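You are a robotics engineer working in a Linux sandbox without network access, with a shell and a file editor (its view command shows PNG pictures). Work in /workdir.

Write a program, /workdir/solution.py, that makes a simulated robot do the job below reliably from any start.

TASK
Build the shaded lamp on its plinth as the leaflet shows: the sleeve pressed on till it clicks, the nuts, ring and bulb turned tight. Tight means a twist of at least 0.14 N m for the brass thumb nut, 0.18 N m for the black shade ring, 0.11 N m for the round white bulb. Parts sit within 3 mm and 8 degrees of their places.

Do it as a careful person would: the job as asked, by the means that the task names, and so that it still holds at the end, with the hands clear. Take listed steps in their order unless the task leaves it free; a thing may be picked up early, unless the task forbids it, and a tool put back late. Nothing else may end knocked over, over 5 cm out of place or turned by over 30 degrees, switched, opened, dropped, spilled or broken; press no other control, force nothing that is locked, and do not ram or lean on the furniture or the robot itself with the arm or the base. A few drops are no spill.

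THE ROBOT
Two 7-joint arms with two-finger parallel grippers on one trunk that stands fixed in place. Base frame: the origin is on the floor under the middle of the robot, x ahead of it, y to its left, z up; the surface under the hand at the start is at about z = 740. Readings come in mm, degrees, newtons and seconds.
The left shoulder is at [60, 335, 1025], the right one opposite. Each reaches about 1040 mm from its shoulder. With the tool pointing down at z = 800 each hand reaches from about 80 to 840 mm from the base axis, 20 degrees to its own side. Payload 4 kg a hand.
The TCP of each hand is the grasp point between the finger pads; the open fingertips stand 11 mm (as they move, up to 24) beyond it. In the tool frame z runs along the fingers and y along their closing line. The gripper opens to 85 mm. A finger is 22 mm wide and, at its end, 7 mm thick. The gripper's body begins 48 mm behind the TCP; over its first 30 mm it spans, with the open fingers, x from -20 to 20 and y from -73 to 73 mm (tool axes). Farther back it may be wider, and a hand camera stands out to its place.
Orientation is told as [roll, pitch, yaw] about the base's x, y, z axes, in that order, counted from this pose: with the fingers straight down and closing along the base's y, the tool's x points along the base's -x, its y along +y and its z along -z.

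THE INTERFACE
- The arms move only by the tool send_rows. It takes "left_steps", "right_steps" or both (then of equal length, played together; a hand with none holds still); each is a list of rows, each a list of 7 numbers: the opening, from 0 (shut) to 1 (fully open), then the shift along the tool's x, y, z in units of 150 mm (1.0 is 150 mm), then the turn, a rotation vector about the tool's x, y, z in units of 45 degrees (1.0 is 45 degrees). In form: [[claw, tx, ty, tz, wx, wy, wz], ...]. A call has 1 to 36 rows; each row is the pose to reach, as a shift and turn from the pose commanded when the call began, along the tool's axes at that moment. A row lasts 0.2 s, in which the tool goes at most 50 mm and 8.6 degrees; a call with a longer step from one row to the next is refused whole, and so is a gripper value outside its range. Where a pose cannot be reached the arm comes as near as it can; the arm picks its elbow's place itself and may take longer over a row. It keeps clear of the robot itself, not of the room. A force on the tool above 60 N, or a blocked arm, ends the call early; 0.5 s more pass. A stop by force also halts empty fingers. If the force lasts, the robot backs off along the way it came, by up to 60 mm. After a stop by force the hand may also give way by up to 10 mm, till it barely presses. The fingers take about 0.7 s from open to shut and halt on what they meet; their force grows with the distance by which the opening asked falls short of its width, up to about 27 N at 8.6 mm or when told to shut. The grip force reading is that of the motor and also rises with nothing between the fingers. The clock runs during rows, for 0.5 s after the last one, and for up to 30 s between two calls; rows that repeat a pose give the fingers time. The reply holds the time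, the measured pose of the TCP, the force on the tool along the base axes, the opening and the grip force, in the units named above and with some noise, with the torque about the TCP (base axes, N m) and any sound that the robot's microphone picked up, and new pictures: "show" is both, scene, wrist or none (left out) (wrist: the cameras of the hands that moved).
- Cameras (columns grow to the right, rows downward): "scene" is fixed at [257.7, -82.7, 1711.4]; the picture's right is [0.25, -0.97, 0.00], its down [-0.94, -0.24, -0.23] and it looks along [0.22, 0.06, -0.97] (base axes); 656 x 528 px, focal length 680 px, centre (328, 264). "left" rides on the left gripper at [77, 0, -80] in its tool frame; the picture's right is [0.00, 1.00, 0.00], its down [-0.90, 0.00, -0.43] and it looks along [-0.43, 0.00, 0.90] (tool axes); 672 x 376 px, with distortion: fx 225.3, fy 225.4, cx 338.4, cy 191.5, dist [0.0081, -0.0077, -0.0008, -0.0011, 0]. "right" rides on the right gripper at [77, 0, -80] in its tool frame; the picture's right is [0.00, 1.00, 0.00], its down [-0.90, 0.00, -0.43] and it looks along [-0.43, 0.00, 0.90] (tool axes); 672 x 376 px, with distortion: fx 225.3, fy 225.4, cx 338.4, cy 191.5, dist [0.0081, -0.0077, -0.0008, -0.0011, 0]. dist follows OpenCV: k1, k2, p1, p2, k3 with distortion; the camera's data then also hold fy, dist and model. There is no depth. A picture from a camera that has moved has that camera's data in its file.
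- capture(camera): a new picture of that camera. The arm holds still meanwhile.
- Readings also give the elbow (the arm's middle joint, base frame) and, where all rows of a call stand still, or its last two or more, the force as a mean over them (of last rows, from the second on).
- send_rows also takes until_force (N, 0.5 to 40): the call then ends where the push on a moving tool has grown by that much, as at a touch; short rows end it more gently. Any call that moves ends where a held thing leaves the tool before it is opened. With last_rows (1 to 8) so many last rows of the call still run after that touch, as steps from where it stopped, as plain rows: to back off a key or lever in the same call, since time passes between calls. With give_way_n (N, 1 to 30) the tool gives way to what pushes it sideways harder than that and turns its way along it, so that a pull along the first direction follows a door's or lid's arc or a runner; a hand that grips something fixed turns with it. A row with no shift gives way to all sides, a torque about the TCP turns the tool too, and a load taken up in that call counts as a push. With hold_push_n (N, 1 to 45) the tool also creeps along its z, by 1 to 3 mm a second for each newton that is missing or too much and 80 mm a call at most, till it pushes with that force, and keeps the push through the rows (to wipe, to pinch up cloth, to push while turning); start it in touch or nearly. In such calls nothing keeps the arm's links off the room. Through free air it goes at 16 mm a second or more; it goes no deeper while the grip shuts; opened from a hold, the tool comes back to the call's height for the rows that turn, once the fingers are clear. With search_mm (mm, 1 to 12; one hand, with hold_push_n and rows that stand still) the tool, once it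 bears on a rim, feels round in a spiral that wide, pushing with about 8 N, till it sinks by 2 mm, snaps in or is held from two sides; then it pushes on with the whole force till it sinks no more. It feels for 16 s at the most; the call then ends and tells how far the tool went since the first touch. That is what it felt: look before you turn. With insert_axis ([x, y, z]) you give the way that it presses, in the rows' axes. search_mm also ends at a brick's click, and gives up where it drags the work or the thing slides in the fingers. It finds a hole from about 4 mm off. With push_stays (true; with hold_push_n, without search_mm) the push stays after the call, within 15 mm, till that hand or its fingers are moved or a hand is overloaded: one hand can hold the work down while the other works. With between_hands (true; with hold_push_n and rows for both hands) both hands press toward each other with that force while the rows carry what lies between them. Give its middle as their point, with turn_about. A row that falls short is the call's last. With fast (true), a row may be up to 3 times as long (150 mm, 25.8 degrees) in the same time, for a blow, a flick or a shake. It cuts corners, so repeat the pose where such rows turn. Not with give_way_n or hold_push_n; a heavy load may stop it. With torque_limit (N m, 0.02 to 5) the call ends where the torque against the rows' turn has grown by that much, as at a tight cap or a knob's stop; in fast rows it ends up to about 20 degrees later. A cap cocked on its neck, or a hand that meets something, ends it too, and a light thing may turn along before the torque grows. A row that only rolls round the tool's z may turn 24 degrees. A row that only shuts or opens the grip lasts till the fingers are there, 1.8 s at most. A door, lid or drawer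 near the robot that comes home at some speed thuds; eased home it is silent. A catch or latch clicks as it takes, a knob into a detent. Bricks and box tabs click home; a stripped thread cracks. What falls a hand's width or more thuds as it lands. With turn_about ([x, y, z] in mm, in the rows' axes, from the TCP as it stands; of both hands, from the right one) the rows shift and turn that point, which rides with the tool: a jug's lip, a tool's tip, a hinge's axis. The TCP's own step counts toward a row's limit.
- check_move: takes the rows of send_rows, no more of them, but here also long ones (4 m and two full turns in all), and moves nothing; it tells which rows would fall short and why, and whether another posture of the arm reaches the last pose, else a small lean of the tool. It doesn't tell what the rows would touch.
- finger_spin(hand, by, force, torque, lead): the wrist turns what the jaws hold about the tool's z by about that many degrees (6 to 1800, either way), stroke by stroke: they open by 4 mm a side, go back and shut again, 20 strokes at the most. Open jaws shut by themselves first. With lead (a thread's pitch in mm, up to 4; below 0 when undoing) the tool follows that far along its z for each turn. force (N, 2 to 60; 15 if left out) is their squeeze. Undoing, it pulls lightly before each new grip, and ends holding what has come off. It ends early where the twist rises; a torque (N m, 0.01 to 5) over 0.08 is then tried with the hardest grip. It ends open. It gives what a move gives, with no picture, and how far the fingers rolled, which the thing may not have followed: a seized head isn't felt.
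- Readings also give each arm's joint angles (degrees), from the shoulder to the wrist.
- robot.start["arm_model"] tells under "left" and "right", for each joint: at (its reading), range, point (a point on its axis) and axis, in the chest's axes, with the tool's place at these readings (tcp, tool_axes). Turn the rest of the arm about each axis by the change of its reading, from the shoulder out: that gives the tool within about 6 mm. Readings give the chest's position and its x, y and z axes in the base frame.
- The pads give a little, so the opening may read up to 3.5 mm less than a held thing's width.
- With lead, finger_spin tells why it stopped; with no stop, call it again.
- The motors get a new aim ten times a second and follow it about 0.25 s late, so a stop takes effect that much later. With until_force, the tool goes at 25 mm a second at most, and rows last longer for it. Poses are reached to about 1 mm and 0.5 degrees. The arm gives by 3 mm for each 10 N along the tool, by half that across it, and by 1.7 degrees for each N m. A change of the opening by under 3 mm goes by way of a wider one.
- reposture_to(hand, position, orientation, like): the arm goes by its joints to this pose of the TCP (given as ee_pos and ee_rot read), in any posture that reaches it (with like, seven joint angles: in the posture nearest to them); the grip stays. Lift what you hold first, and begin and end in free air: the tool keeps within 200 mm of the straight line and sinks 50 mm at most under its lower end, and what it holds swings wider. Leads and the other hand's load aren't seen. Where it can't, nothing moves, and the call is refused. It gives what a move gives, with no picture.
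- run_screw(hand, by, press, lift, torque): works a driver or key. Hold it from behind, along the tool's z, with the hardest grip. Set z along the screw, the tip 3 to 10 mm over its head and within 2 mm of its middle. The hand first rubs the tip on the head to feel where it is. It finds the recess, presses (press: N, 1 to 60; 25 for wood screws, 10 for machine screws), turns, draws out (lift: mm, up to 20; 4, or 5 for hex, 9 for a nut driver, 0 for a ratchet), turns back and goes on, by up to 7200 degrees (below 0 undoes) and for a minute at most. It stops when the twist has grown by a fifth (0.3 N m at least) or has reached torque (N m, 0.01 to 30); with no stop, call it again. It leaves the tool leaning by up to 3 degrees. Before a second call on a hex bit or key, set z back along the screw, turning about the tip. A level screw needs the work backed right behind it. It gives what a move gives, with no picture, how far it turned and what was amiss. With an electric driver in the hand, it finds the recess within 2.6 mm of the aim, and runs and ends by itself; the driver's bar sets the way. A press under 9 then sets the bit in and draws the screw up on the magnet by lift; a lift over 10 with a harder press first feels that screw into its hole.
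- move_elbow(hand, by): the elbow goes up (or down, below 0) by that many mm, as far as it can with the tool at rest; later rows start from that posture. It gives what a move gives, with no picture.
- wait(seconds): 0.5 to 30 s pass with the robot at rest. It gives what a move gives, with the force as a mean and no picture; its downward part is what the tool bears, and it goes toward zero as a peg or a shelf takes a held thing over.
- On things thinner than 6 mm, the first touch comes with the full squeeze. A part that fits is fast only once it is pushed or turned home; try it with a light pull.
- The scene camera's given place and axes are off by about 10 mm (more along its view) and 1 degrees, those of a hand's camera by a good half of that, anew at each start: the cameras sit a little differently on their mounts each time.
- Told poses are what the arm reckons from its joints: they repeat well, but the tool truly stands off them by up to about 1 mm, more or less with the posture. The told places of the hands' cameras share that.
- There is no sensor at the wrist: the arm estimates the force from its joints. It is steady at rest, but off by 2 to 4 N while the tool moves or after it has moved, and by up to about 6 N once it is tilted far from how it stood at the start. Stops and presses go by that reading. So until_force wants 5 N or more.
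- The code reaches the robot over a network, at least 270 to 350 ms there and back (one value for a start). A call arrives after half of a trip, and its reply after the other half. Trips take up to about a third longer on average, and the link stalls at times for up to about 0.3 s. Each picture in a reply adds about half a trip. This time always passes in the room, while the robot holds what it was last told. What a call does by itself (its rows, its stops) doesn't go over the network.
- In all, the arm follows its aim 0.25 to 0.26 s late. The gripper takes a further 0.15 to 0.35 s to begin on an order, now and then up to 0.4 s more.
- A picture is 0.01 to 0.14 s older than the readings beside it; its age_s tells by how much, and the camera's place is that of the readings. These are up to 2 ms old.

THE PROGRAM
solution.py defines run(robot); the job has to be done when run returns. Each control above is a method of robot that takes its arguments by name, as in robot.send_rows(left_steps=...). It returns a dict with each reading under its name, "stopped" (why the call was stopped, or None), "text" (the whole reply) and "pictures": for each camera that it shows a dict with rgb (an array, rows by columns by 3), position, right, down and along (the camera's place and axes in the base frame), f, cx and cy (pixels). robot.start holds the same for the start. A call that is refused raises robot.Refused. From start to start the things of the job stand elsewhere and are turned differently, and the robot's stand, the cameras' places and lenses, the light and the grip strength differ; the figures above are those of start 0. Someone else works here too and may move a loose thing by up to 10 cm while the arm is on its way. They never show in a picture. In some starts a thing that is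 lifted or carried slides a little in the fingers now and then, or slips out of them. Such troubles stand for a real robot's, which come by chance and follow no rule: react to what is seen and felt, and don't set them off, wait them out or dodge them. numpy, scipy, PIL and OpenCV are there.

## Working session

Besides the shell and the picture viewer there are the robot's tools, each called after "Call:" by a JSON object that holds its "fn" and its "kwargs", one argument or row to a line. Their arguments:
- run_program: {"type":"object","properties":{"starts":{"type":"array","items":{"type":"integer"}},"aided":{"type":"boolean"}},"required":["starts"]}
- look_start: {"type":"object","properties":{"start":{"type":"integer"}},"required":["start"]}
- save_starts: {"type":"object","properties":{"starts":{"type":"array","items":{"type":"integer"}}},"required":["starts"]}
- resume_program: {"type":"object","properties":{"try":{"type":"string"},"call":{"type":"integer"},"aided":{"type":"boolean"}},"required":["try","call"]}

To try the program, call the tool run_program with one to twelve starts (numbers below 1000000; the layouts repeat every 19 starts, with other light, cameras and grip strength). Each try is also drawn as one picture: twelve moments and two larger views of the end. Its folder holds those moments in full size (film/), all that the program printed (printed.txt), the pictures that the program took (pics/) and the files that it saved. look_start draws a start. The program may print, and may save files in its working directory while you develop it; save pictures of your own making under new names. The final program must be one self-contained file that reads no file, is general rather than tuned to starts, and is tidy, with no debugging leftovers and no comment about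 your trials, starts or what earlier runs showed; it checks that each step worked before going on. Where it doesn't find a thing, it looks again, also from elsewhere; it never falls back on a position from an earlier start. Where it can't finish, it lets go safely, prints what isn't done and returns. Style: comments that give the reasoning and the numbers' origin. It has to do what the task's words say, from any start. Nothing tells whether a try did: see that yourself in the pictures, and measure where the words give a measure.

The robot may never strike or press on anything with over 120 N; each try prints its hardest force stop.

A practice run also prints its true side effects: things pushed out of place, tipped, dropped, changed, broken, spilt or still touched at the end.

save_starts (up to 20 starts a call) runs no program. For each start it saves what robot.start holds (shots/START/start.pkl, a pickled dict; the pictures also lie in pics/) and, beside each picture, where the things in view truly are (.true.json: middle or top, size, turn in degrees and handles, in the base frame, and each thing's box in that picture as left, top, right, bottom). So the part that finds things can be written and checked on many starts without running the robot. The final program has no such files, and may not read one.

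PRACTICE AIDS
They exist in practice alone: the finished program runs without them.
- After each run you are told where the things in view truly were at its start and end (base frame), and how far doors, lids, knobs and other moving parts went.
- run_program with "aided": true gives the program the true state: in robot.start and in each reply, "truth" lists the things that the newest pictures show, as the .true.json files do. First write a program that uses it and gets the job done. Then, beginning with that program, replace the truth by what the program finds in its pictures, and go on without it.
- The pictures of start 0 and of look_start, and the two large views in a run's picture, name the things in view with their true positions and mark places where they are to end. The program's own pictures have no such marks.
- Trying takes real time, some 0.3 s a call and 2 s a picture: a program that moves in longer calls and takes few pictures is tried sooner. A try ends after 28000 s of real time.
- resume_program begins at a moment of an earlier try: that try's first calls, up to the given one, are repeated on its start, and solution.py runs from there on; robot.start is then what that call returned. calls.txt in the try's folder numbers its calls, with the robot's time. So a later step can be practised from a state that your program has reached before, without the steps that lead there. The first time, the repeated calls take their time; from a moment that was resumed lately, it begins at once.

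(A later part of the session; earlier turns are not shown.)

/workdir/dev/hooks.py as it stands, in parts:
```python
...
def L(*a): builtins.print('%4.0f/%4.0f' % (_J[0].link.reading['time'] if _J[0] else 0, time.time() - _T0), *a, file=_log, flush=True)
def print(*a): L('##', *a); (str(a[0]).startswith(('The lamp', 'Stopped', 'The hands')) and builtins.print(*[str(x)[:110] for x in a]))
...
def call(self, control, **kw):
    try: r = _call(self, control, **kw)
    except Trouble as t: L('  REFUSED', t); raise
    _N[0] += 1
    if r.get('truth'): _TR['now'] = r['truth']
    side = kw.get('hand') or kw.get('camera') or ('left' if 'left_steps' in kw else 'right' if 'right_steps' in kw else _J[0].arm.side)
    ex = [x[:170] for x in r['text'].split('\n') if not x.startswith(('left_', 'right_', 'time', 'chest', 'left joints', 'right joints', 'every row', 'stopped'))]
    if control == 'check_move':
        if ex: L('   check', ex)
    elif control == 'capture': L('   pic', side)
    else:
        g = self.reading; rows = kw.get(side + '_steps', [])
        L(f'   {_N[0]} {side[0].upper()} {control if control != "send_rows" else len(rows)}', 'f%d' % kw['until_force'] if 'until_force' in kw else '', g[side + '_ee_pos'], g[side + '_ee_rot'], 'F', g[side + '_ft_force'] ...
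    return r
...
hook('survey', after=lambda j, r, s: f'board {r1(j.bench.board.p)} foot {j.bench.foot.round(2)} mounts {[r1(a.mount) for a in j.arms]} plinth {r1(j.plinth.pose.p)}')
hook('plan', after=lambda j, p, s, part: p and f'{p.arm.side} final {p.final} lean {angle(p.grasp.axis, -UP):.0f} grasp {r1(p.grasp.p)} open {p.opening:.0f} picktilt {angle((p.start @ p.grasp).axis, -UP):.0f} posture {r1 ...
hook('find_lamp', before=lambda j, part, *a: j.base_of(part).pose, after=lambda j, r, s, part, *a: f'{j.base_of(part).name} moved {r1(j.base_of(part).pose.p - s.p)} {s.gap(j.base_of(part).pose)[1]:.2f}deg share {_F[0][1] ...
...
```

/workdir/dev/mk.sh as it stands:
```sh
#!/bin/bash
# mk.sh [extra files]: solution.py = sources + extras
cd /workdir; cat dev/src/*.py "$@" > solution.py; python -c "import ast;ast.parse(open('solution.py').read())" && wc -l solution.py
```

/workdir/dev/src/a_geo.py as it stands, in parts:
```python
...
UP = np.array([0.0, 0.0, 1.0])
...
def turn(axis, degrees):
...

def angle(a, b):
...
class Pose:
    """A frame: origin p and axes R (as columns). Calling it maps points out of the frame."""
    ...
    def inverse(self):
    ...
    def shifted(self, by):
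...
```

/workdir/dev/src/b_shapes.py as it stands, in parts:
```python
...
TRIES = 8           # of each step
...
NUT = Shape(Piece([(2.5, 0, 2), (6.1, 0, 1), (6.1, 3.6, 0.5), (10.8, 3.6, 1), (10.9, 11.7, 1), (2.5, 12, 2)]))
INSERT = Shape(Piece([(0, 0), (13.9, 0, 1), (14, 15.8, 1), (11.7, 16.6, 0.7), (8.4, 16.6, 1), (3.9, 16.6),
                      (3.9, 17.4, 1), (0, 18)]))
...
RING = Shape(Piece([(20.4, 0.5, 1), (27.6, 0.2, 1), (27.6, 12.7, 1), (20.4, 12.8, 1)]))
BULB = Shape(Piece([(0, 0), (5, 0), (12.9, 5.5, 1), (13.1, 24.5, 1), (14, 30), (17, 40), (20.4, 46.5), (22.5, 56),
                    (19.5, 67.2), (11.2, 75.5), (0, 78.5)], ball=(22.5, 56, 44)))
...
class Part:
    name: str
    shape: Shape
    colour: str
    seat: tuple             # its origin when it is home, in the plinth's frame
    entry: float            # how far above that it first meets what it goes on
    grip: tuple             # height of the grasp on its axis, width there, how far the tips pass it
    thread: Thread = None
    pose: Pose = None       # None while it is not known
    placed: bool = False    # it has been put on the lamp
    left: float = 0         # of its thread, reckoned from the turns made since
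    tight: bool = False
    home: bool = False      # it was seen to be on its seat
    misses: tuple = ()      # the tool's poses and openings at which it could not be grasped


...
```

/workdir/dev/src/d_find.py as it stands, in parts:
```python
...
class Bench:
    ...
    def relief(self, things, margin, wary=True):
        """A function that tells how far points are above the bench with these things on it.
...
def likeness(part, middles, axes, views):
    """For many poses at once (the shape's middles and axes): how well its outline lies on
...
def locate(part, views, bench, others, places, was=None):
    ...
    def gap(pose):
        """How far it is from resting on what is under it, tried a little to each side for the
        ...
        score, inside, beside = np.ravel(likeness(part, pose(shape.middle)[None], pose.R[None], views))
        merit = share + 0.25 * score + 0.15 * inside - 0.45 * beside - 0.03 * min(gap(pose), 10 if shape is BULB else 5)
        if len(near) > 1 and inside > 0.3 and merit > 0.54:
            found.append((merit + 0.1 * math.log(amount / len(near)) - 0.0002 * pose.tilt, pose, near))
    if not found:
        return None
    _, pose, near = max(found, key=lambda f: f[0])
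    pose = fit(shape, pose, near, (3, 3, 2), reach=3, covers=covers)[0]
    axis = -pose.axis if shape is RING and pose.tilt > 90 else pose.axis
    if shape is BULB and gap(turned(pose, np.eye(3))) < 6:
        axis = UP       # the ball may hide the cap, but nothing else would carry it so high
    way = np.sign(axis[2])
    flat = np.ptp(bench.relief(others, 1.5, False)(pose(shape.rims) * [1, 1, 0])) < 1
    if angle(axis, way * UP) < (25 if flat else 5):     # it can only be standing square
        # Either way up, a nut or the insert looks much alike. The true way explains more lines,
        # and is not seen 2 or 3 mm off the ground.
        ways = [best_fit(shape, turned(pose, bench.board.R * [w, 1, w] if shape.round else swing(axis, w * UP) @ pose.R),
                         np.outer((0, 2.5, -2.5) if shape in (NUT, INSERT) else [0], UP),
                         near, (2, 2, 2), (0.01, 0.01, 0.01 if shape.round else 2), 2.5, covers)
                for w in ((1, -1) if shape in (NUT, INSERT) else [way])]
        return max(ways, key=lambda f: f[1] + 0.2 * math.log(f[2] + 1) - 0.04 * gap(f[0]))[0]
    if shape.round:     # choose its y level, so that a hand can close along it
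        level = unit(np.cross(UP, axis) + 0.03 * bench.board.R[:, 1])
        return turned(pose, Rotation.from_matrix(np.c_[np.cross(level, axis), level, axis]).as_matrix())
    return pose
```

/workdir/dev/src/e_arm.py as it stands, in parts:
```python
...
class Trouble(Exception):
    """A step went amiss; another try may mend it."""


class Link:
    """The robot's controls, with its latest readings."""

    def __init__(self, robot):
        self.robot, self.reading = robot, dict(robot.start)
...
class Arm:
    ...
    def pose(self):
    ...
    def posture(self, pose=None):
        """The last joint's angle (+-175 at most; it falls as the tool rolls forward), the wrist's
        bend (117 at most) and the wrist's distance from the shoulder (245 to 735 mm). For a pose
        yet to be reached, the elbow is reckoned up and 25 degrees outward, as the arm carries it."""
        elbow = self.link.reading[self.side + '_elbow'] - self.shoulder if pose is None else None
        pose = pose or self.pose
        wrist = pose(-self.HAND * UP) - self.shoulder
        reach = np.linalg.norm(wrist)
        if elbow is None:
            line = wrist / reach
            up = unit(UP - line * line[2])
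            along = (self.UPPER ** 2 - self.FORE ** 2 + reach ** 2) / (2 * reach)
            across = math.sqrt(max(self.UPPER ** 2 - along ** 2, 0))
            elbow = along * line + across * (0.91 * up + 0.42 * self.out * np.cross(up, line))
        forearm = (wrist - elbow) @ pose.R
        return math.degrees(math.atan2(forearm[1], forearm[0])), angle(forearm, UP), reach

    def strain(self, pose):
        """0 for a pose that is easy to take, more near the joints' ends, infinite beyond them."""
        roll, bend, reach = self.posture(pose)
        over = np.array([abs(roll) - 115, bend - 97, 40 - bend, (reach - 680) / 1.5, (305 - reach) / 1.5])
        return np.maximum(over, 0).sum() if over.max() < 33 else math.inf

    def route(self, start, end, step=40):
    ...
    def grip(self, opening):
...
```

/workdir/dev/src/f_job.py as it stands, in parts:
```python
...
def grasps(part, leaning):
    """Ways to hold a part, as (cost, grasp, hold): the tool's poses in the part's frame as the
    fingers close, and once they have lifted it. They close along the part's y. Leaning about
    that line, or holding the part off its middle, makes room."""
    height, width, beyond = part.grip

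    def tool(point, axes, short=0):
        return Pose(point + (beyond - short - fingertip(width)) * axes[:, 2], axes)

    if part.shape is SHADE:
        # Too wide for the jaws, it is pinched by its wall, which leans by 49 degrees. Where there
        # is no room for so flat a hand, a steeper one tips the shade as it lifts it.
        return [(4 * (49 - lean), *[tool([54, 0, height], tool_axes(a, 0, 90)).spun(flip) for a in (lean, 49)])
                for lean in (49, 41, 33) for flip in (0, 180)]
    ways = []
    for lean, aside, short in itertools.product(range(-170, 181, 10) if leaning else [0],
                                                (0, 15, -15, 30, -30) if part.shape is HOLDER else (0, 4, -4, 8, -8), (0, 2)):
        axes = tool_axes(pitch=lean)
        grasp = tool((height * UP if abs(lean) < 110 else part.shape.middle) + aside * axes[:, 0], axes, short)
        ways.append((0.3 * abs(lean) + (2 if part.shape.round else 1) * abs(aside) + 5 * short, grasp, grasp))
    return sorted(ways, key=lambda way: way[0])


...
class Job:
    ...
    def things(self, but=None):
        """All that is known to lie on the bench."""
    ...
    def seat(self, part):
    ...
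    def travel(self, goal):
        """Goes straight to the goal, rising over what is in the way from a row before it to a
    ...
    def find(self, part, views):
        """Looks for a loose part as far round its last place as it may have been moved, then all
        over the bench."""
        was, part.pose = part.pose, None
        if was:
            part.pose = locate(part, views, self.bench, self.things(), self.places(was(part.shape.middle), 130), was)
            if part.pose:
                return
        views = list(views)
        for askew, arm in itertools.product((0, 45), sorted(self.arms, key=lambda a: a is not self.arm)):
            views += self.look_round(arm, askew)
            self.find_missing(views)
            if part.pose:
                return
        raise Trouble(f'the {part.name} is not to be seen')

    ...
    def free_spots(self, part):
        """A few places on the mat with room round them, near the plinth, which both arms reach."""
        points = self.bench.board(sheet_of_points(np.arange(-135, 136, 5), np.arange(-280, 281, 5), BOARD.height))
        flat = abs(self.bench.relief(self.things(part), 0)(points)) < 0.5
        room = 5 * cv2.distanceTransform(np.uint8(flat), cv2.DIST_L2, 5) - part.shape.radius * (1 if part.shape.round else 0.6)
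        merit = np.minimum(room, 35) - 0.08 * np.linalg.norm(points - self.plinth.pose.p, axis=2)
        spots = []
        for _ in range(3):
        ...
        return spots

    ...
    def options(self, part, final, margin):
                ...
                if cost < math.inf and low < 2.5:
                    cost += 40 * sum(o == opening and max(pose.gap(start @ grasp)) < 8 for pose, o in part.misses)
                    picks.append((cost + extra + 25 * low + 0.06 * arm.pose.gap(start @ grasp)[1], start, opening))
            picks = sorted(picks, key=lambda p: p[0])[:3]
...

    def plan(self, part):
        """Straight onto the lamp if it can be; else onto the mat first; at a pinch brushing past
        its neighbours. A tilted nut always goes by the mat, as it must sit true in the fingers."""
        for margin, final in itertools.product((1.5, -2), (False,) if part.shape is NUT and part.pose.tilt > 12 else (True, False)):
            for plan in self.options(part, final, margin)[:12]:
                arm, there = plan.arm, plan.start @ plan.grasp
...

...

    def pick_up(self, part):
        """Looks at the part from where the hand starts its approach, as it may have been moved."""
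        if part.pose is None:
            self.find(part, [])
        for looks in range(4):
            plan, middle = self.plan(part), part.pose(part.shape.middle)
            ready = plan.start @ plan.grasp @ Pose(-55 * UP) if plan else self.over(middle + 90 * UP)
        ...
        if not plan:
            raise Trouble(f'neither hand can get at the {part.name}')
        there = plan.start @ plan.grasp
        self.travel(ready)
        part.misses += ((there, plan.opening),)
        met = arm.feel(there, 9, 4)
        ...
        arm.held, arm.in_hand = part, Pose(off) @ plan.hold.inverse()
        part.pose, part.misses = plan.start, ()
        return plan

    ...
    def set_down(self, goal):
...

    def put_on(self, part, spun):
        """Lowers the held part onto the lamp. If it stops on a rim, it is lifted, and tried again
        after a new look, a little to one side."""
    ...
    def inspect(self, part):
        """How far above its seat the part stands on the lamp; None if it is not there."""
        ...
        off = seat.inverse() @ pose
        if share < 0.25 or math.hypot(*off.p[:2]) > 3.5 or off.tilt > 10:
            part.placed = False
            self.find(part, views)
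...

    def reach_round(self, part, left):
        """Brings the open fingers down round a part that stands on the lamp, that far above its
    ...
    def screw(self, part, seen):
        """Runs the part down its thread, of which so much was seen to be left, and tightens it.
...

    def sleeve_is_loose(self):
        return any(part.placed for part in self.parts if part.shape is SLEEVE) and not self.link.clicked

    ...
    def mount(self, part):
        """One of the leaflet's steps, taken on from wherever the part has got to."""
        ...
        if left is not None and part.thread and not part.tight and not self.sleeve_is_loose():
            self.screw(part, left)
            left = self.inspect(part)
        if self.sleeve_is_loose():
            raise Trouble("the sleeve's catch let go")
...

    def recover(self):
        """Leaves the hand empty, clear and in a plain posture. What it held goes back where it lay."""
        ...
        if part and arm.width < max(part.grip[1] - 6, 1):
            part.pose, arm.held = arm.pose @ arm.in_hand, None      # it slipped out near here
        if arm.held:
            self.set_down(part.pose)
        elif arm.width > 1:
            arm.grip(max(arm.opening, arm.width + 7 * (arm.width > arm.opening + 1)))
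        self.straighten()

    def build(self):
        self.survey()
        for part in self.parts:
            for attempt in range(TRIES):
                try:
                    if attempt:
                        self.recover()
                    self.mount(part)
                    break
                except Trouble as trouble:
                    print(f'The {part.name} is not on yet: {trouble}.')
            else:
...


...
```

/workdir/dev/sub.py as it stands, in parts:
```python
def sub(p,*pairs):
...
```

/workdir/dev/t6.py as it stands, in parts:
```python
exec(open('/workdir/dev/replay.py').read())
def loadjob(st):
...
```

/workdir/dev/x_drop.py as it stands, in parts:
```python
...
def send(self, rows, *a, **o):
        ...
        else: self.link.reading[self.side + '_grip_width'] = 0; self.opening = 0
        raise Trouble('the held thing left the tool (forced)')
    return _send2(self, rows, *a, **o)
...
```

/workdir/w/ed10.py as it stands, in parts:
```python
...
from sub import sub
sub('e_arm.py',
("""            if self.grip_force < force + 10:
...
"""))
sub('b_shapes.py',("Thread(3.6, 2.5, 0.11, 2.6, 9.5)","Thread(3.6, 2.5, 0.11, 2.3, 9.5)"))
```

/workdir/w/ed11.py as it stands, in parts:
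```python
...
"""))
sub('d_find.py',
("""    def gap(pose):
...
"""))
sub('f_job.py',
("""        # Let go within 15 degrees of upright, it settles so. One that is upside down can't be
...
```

```bash
cd /workdir; cp -r dev/src w/src_045; cat dev/sub.py; cat > w/ed12.py <<'E'
import sys; sys.path.insert(0,'/workdir/dev')
from sub import sub
sub('b_shapes.py',
("""    misses: tuple = ()      # the tool's poses and openings at which it could not be grasped
""","""    tried: tuple = ()       # the tool's poses and openings at which it has been grasped or missed
    lost_at: Pose = None    # where it was last known to be
    cleared: tuple = ()     # the parts that were moved to get at it
"""))
sub('d_find.py',
("""    axis = -pose.axis if shape is RING and pose.tilt > 90 else pose.axis
""","""    # The ring looks the same either way up; it is taken to have kept its way.
    axis = -pose.axis if shape is RING and pose.axis @ (was.axis if was else UP) < 0 else pose.axis
"""),
("""        return max(ways, key=lambda f: f[1] + 0.2 * math.log(f[2] + 1) - 0.04 * gap(f[0]))[0]
""","""        pose = max(ways, key=lambda f: f[1] + 0.2 * math.log(f[2] + 1) - 0.04 * gap(f[0]))[0]
        drop = fall(pose(shape.rims))       # the ground's height is known better than its own
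        return pose.shifted(-drop * UP) if abs(drop) < 3 else pose
"""))
sub('e_arm.py',
("""    \"\"\"A step went amiss; another try may mend it.\"\"\"

""","""    \"\"\"A step went amiss; another try may mend it.\"\"\"


class Blocked(Trouble):
    \"\"\"A part can't be seen or reached, which may be due to another one.\"\"\"

"""),
("""        bend (117 at most) and the wrist's distance from the shoulder (245 to 735 mm). For a pose
        yet to be reached, the elbow is reckoned up and 25 degrees outward, as the arm carries it.\"\"\"""",
"""        bend (117 at most), how much of that is backward, against the elbow's, and the wrist's
        distance from the shoulder (245 to 735 mm). For a pose yet to be reached, the elbow is
        reckoned up and 25 degrees outward, as the arm carries it.\"\"\""""),
("""        return math.degrees(math.atan2(forearm[1], forearm[0])), angle(forearm, UP), reach
""","""        backward = angle(pose.axis, np.cross(np.cross(elbow, wrist), wrist - elbow)) - 90
        return math.degrees(math.atan2(forearm[1], forearm[0])), angle(forearm, UP), backward, reach
"""),
("""        \"\"\"0 for a pose that is easy to take, more near the joints' ends, infinite beyond them.\"\"\"
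        roll, bend, reach = self.posture(pose)
""","""        \"\"\"0 for a pose that is easy to take, more near the joints' ends, infinite beyond them.
        Bent backward, the wrist may flip on the way.\"\"\"
        roll, bend, backward, reach = self.posture(pose)
"""),
("""        return np.maximum(over, 0).sum() if over.max() < 33 else math.inf
""","""        return np.maximum(over, 0).sum() + 2 * max(backward - 5, 0) if over.max() < 33 else math.inf
"""))
sub('f_job.py',
("* abs(aside) + 5 * short,","* abs(aside) + 10 * short,"),
("""        was, part.pose = part.pose, None
        if was:
""","""        was, part.pose, part.lost_at = part.pose, None, part.pose or part.lost_at
        if was:
"""),
("raise Trouble(f'the {part.name} is not to be seen')","raise Blocked(f'the {part.name} is not to be seen')"),
("""        \"\"\"A few places on the mat with room round them, near the plinth, which both arms reach.\"\"\"""",
"""        \"\"\"A few new places on the mat with room round them, near the plinth, which both arms reach.\"\"\""""),
("flat = abs(self.bench.relief(self.things(part), 0)(points)) < 0.5","flat = abs(self.bench.relief(self.things(), 0)(points)) < 0.5"),
("""                    cost += 40 * sum(o == opening and max(pose.gap(start @ grasp)) < 8 for pose, o in part.misses)
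""","""                    # What has been tried on it where it still lies has failed.
                    cost += sum(max(45 - max(pose.gap(start @ grasp)) - abs(other - opening), 0) for pose, other in part.tried)
"""),
("""    def plan(self, part):
""","""    def plan(self, part, wanted):
"""),
("""        for margin, final in itertools.product((1.5, -2), (False,) if part.shape is NUT and part.pose.tilt > 12 else (True, False)):
""","""        direct = wanted and not (part.shape is NUT and part.pose.tilt > 12)
        for margin, final in itertools.product((1.5, -2), (True, False) if direct else (False,)):
"""),
("""    def pick_up(self, part):
        \"\"\"Looks at the part from where the hand starts its approach, as it may have been moved.\"\"\"
""","""    def pick_up(self, part, wanted=True):
        \"\"\"Looks at the part from where the hand starts its approach, as it may have been moved.
        One that is not yet wanted on the lamp is only taken aside.\"\"\"
"""),
("plan, middle = self.plan(part), part","plan, middle = self.plan(part, wanted), part"),
("raise Trouble(f'neither hand","raise Blocked(f'neither hand"),
("part.misses += ((there","part.tried += ((there"),
("        part.pose, part.misses = plan.start, ()\n","        part.pose = plan.start\n"),
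("""    def put_on(self, part, spun):
""","""    def make_room(self, part):
        \"\"\"Moves one more loose part that may hide this one or hem it in: the nearest first, or
        the tallest if this one has never been seen.\"\"\"
        near = part.pose or part.lost_at
        loose = [t for t in self.things(part) if not t.home and t not in part.cleared]
        if loose:
            other = min(loose, key=lambda t: t.pose.gap(near)[0] - t.shape.radius if near else -t.shape.height)
            part.cleared += (other,)
            self.set_down(self.pick_up(other, False).goal)

    def put_on(self, part, spun):
"""),
("""        if share < 0.25 or math.hypot(*off.p[:2]) > 3.5 or off.tilt > 10:
""","""        # The lamp's other edges make this up to 0.6; the part itself makes it 0.9 or more.
        sure = share + 0.5 * likeness(part, pose(part.shape.middle)[None], pose.R[None], views)[0][0]
        if sure < 0.7 or math.hypot(*off.p[:2]) > 3.5 or off.tilt > 10:
"""),
("""    def sleeve_is_loose(self):
""","""    def take_off(self, part, left):
        \"\"\"Lays a part that sits upside down on the lamp back on the mat.\"\"\"
        self.reach_round(part, left)
        arm, over = self.arm, Pose(part.shape.height * UP, turn([0, 1, 0], 180))
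        goal = Pose(self.free_spots(part)[0], part.pose.R) @ over
        arm.grip(0)
        part.pose, part.placed = part.pose @ over, False
        arm.held, arm.in_hand = part, arm.pose.inverse() @ part.pose
        self.set_down(goal)

    def sleeve_is_loose(self):
"""),
("""            self.screw(part, left)
            left = self.inspect(part)
""","""            sunk = left < part.left - part.thread.length / 2
            self.screw(part, left)
            left = self.inspect(part)
            if sunk and left is not None and not part.tight and not self.sleeve_is_loose():
                self.take_off(part, left)
                raise Trouble('it dropped past its thread and turns freely, so it is upside down')
"""),
("""            part.pose, arm.held = arm.pose @ arm.in_hand, None      # it slipped out near here
        if arm.held:
            self.set_down(part.pose)
        elif arm.width > 1:
            arm.grip(max(arm.opening, arm.width + 7 * (arm.width > arm.opening + 1)))
""","""            part.pose, arm.held = arm.pose @ arm.in_hand, None      # it slipped out near here
            if part is next(p for p in self.parts if not p.home) and math.hypot(*(part.pose.p - self.seat(part).p)[:2]) < 50:
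                part.placed, part.left = True, part.thread.length if part.thread else 0     # it may have fallen into place
        if arm.held:
            self.set_down(part.pose)
        else:
            arm.grip(max(arm.opening, arm.width + 7 * (arm.width > arm.opening + 1), 5))
"""),
("""            for attempt in range(TRIES):
                try:
                    if attempt:
                        self.recover()
                    self.mount(part)
                    break
                except Trouble as trouble:
""","""            last = None
            for _ in range(TRIES):
                try:
                    if last:
                        self.recover()
                    if isinstance(last, Blocked):
                        self.make_room(part)
                    self.mount(part)
                    break
                except Trouble as trouble:
                    last = trouble
"""))
E
python w/ed12.py; sed -i 's/after=lambda j, p, s, part: p and/after=lambda j, p, s, part, *a: p and/; s/for _n in (.pick_up., /for _n in ("make_room", "take_off", "pick_up", /' dev/hooks.py; dev/mk.sh dev/hooks.py; grep -n "posture(" dev/src/*.py; cat dev/t6.py; cat dev/x_exp.py
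```

```text
def sub(p,*pairs):
    p='/workdir/dev/src/'+p if '/' not in p else p
    s=open(p).read()
    for a,b in pairs:
        assert s.count(a)==1,(p,a,s.count(a))
        s=s.replace(a,b)
    open(p,'w').write(s)
1786 solution.py
dev/src/e_arm.py:71:    def posture(self, pose=None):
dev/src/e_arm.py:93:        roll, bend, backward, reach = self.posture(pose)
dev/src/e_arm.py:104:        by_joint = self.posture(None if here[1] < 3 and here[0] < 150 else start)[0] - self.posture(end)[0]
dev/src/f_job.py:346:                    turned = abs(arm.posture(goal @ hold)[0] - arm.posture(picks[0][1] @ grasp)[0])
exec(open('/workdir/dev/replay.py').read())
def loadjob(st):
    job=Job(Fake(rundir(st))); s=pickle.load(open(f'/workdir/w/survey{st}.pkl','rb')); b=Pose(*s['board'])
    y=np.linspace(-100,100,40); job.bench=Bench(b,b(np.c_[s['foot'][0]+s['foot'][1]*y+50*math.tan(math.radians(36)),y,0*y+50]))
    for t,(n,p) in zip([job.plinth]+job.parts,s['things']): t.pose=None if p is None else Pose(*p)
    for a in job.arms:
        a.link.reading[a.side+'_ee_pos']=a.rest.p; a.link.reading[a.side+'_ee_rot']=[0,0,70*a.out]
    return job
def desc(p):
    return f"{p.arm.side[0]} {'F' if p.final else 'mat'} lean{angle(p.grasp.axis,-UP):.0f} pt{angle((p.start@p.grasp).axis,-UP):.0f} o{p.opening:.0f} s{p.arm.strain(p.start@p.grasp):.0f}/{p.arm.strain(p.goal@p.hold):.0f}"+('' if p.final else f' gt{p.goal.tilt:.0f}')
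if __name__=='__main__':
  for st in map(int,sys.argv[1:]):
    job=loadjob(st); out=[]; t0=time.time()
    for part in job.parts:
        if part.pose is None: out.append(part.name+' UNKNOWN')
        else:
          s=f'{part.name}({part.pose.tilt:.0f}):'
          for k in range(4):
            for final in (False,) if part.shape is NUT and part.pose.tilt>12 else (True,False):
                o=job.options(part,final,1.5)
                if o: break
            if not o: s+=' NONE'; break
            p=o[0]; job.arm=p.arm; s+=' '+desc(p)+f' n{len(o)};'
            if p.final: break
            part.pose=p.goal if p.goal.tilt>20 else Pose([*p.goal.p[:2],752],job.bench.board.R)
          if not (k==0 and o and p.final and angle(p.grasp.axis,-UP)<1 and len(o)>5): out.append(s)
        part.pose=job.seat(part); part.home=True
    print(st,st%19,'plinth',job.plinth.pose.p[:2].round(),'%.0fs'%(time.time()-t0),*['\n    '+x for x in out],flush=True)

# ---- experiment helpers
def exp_begin(robot, side):
    job = Job(robot); _JF[0] = 7; arm = job.arms[side == 'right']; job.link.clicked = True; arm.opening = round(arm.width); return job, job.link, arm
def spin(arm, **k):
    L('spin', k); r = arm.link('finger_spin', hand=arm.side, **k); arm.aim = arm.pose; arm.opening = min(arm.width, 85); return r
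def upright(arm, p): arm.move(Pose(p, swing(arm.aim.axis, -UP) @ arm.aim.R))
def j7(arm): return arm.out * arm.link.reading[arm.side + '_joint angles'][6]
def peek(arm, *keys):
    r = arm.link('capture', camera=arm.side)
    T = [(t['name'].split()[-1], t['centre'], t['yaw'], t['tilt']) for t in r['truth'] if any(k in t['name'] for k in keys or ('shade ring', 'sleeve', 'plinth'))]
    L('   truth', T); return {t[0]: t for t in T}
def resnap(arm):
    for k in range(4):
        if arm.link.clicked: return
        L('RESNAP'); arm.grip(arm.width + 8); arm.aim = p = arm.pose; arm.grip(0); arm.move(p.shifted(12 * UP), 3); arm.feel(p.shifted(-1 * UP), 10, 2)
        if not arm.link.clicked: arm.feel(p.shifted(-7 * UP), 18, 1)
        arm.grip(arm.width + 8); arm.move(p); L('clicked', arm.link.clicked)
def safe(f, *a, **k):
    try: return f(*a, **k)
    except Trouble as t: L('   (trouble)', str(t)[:60])
def roll(arm, degrees, feed=0.0, rate=23.5, **o):
    count = math.ceil(abs(degrees) / rate + 1e-6)
    return safe(arm.send, [[arm.opening / 85, 0, 0, float(feed * k / 150), 0, 0, float(degrees * k / 45)] for k in np.arange(1, count + 1) / count], **o)
```

```bash
cd /workdir; (timeout 560 python dev/t6.py 114 115 116 117 118 119 120 121 122 > w/t6a.txt 2>&1 &); timeout 560 python dev/t6.py 123 124 125 126 127 128 129 130 131 132 > w/t6b.txt 2>&1; sleep 10; cat w/t6a.txt w/t6b.txt | cut -c1-200
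```

```text
114 0 plinth [575. -40.] 1s 
    shade(0): r F lean49 pt49 o10 s0/0 n56;
115 1 plinth [425. -40.] 2s 
    shade(0): r F lean49 pt49 o10 s0/0 n36;
116 2 plinth [425. -91.] 1s 
    shade(0): r F lean49 pt49 o10 s0/0 n36; 
    bulb(0): l F lean10 pt10 o62 s0/0 n36;
117 3 plinth [526.  60.] 1s 
    shade(0): r F lean49 pt49 o10 s0/0 n44;
118 4 plinth [425.  60.] 11s 
    thumb nut(90): r mat lean60 pt30 o40 s16/0 gt15 n1058; r F lean0 pt0 o40 s0/0 n24; 
    shade(0): r F lean49 pt49 o10 s0/0 n52;
119 5 plinth [525. -40.] 6s 
    thumb nut(94): r mat lean60 pt34 o40 s0/0 gt15 n382; r F lean0 pt0 o40 s0/0 n24; 
    shade(0): r F lean49 pt49 o10 s0/0 n34;
120 6 plinth [474.  60.] 1s 
    shade(0): r F lean49 pt49 o10 s0/0 n64;
121 7 plinth [524.  60.] 5s 
    thumb nut(67): l mat lean60 pt15 o40 s19/0 gt15 n258; l F lean0 pt0 o40 s0/0 n18; 
    shade(0): r F lean49 pt49 o10 s0/0 n64;
122 8 plinth [525. -40.] 1s 
    shade(0): l F lean49 pt49 o10 s0/0 n50;
123 9 plinth [575.  10.] 1s 
    shade(0): r F lean49 pt49 o10 s0/0 n40;
124 10 plinth [612.  60.] 7s 
    thumb nut(59): l mat lean60 pt13 o30 s0/0 gt15 n184; r F lean0 pt0 o40 s0/0 n36; 
    shade(0): l F lean49 pt49 o10 s0/0 n32;
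125 11 plinth [425. 110.] 20s 
    thumb nut(116): r mat lean100 pt21 o40 s0/0 gt90 n586; l mat lean70 pt20 o40 s0/29 gt15 n968; l F lean0 pt0 o40 s7/0 n18; 
    shade(0): r F lean49 pt49 o10 s0/0 n52;
126 12 plinth [425.  61.] 28s 
    thumb nut(180): r mat lean130 pt50 o40 s27/0 gt100 n718; r mat lean50 pt50 o40 s25/0 gt15 n1989; r F lean0 pt0 o40 s0/0 n24; 
    shade(0): r F lean49 pt49 o10 s0/0 n42;
127 13 plinth [525.  60.] 8s 
    thumb nut(53): r mat lean50 pt24 o30 s1/0 gt15 n282; r F lean0 pt0 o40 s0/0 n24; 
    shade(0): r F lean49 pt49 o10 s0/0 n40;
128 14 plinth [576. -40.] 1s 
    shade(0): l F lean41 pt41 o12 s0/0 n46;
129 15 plinth [425. -40.] 1s 
    shade(0): r F lean49 pt49 o10 s0/0 n40;
130 16 plinth [525.  11.] 16s 
    thumb nut(0): r mat lean40 pt40 o40 s13/0 gt0 n68; r F lean0 pt0 o40 s0/0 n24; 
    thumb nut(43): r mat lean40 pt10 o40 s7/0 gt0 n641; r F lean0 pt0 o40 s0/0 n24; 
    shade(0): r F lean49 pt49 o10 s0/0 n40;
131 17 plinth [426. -40.] 17s 
    thumb nut(41): r mat lean30 pt14 o30 s0/4 gt0 n518; r F lean0 pt0 o40 s3/0 n24; 
    thumb nut(88): l mat lean50 pt40 o40 s8/0 gt15 n582; l F lean0 pt0 o40 s0/0 n18; 
    shade(0): r F lean49 pt49 o10 s0/0 n36;
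132 18 plinth [475. -89.] 2s 
    shade(0): r F lean49 pt49 o10 s0/0 n52; 
    bulb(0): r F lean10 pt10 o62 s0/0 n108;
```

```bash
cd /workdir; cat > dev/x_force.py <<'E'

# ---- forced events, chosen by the start's thousands
_ST = int(re.findall(r'\d+', os.getcwd())[-1]); _SC = _ST // 1000 % 10; _RNG = np.random.default_rng(_ST); _DONE = set(); _ARMED = [0]
TRIES = 6
_mount2, _screw2, _inspect2, _put2, _send2 = Job.mount, Job.screw, Job.inspect, Job.put_on, Arm.send
def mount(self, part):
    first = id(part) not in _DONE; _DONE.add(id(part))
    if part.shape is NUT and (_SC == 1 or part is self.parts[2]):
        raise Skip
    if _SC == 1 and part.shape is RING and first:
        part.pose = part.pose @ Pose(RING.height * UP, turn([0, 1, 0], 180))
        for _ in range(4):
            self.set_down(self.pick_up(part, False).goal)
            if part.pose.tilt < 20: break
        L('FLIPPED')
    if _SC in (2, 3) and part.shape is NUT and first:
        plan = self.pick_up(part); t = self.parts[4 if _SC == 2 else int(_RNG.choice([5, 6]))]; arm = self.arm
        while not plan.final: self.set_down(plan.goal); plan = self.pick_up(part)
        at = t.pose(t.shape.height * UP) + 6 * UP + (_SC == 3) * _RNG.normal(size=3) * [6, 6, 0]
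        self.travel(Pose(at, plan.goal.R) @ arm.in_hand.inverse()); arm.grip(35); arm.link.reading[arm.side + '_grip_width'] = 0
        L('DROP into', t.name); raise Trouble('forced')
    if _SC in (2, 3) and part.shape is INSERT or _SC == 1 and part.shape is BULB: raise Done
    _mount2(self, part)
class Skip(Exception): pass
class Done(Exception): pass
def mount3(self, part):
    try: mount(self, part)
    except Skip: part.cleared = (); _SKIP.append(part); self.parts_ = self.parts
_SKIP = []
_build = Job.build
def build(self):
    try: _build(self)
    except Done: self.parts[-1].home = True; L('DONE')
Job.mount, Job.build = mount3, build
def screw(self, part, seen):
    if _SC == 1 or _SC == 4 and part.shape is RING: _screw2(self, part, seen)
    else: part.tight = True
def inspect(self, part):
    r = _inspect2(self, part); return 0 if r is not None and part.tight and part.shape is not RING else r
Job.screw, Job.inspect = screw, inspect
_DROPS = {}
def put_on(self, part, spun):
    if _SC == 4 and id(part) not in _DROPS: _DROPS[id(part)] = 1; _ARMED[0] = int(_RNG.choice([2, 2, 3, 4]))
    return _put2(self, part, spun)
Job.put_on = put_on
def send(self, rows, *a, **o):
    if _ARMED[0] and self.held:
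        _ARMED[0] -= 1
        if not _ARMED[0]:
            k = int(_RNG.integers(0, len(rows))); rows = [list(r) for r in rows[:k + 2]]
            for r in rows[k:]: r[0] = (self.width + 10) / 85
            rows += [rows[-1]] * 3
            L('DROP', self.held.name, k, len(rows)); _send2(self, rows, '.')
            self.opening = self.width; self.link.reading[self.side + '_grip_width'] = 0
            raise Trouble('the held thing left the tool (forced)')
    return _send2(self, rows, *a, **o)
Arm.send = send
_recover = Job.recover
def recover(self):
    home = [p for p in _SKIP if not p.home]
    parts = self.parts; self.parts = [p for p in parts if p not in home]
    try:
        arm, part = self.arm, self.arm.held
        if part and arm.width < 1:
            self.parts = [p for p in parts if p not in home]
        _recover(self)
    finally: self.parts = parts
Job.recover = recover
E
python - <<'E'
for sc,ls in ((1,(1,8)),(2,(6,)),(3,(0,18)),(4,(1,6,0))):
    print(sc,[next(n for n in range(sc*1000,sc*1000+19) if n%19==l) for l in ls])
E
dev/mk.sh dev/hooks.py dev/x_force.py
```

```text
1 [1008, 1015]
2 [2001]
3 [3002, 3001]
4 [4010, 4015, 4009]
1854 solution.py
```

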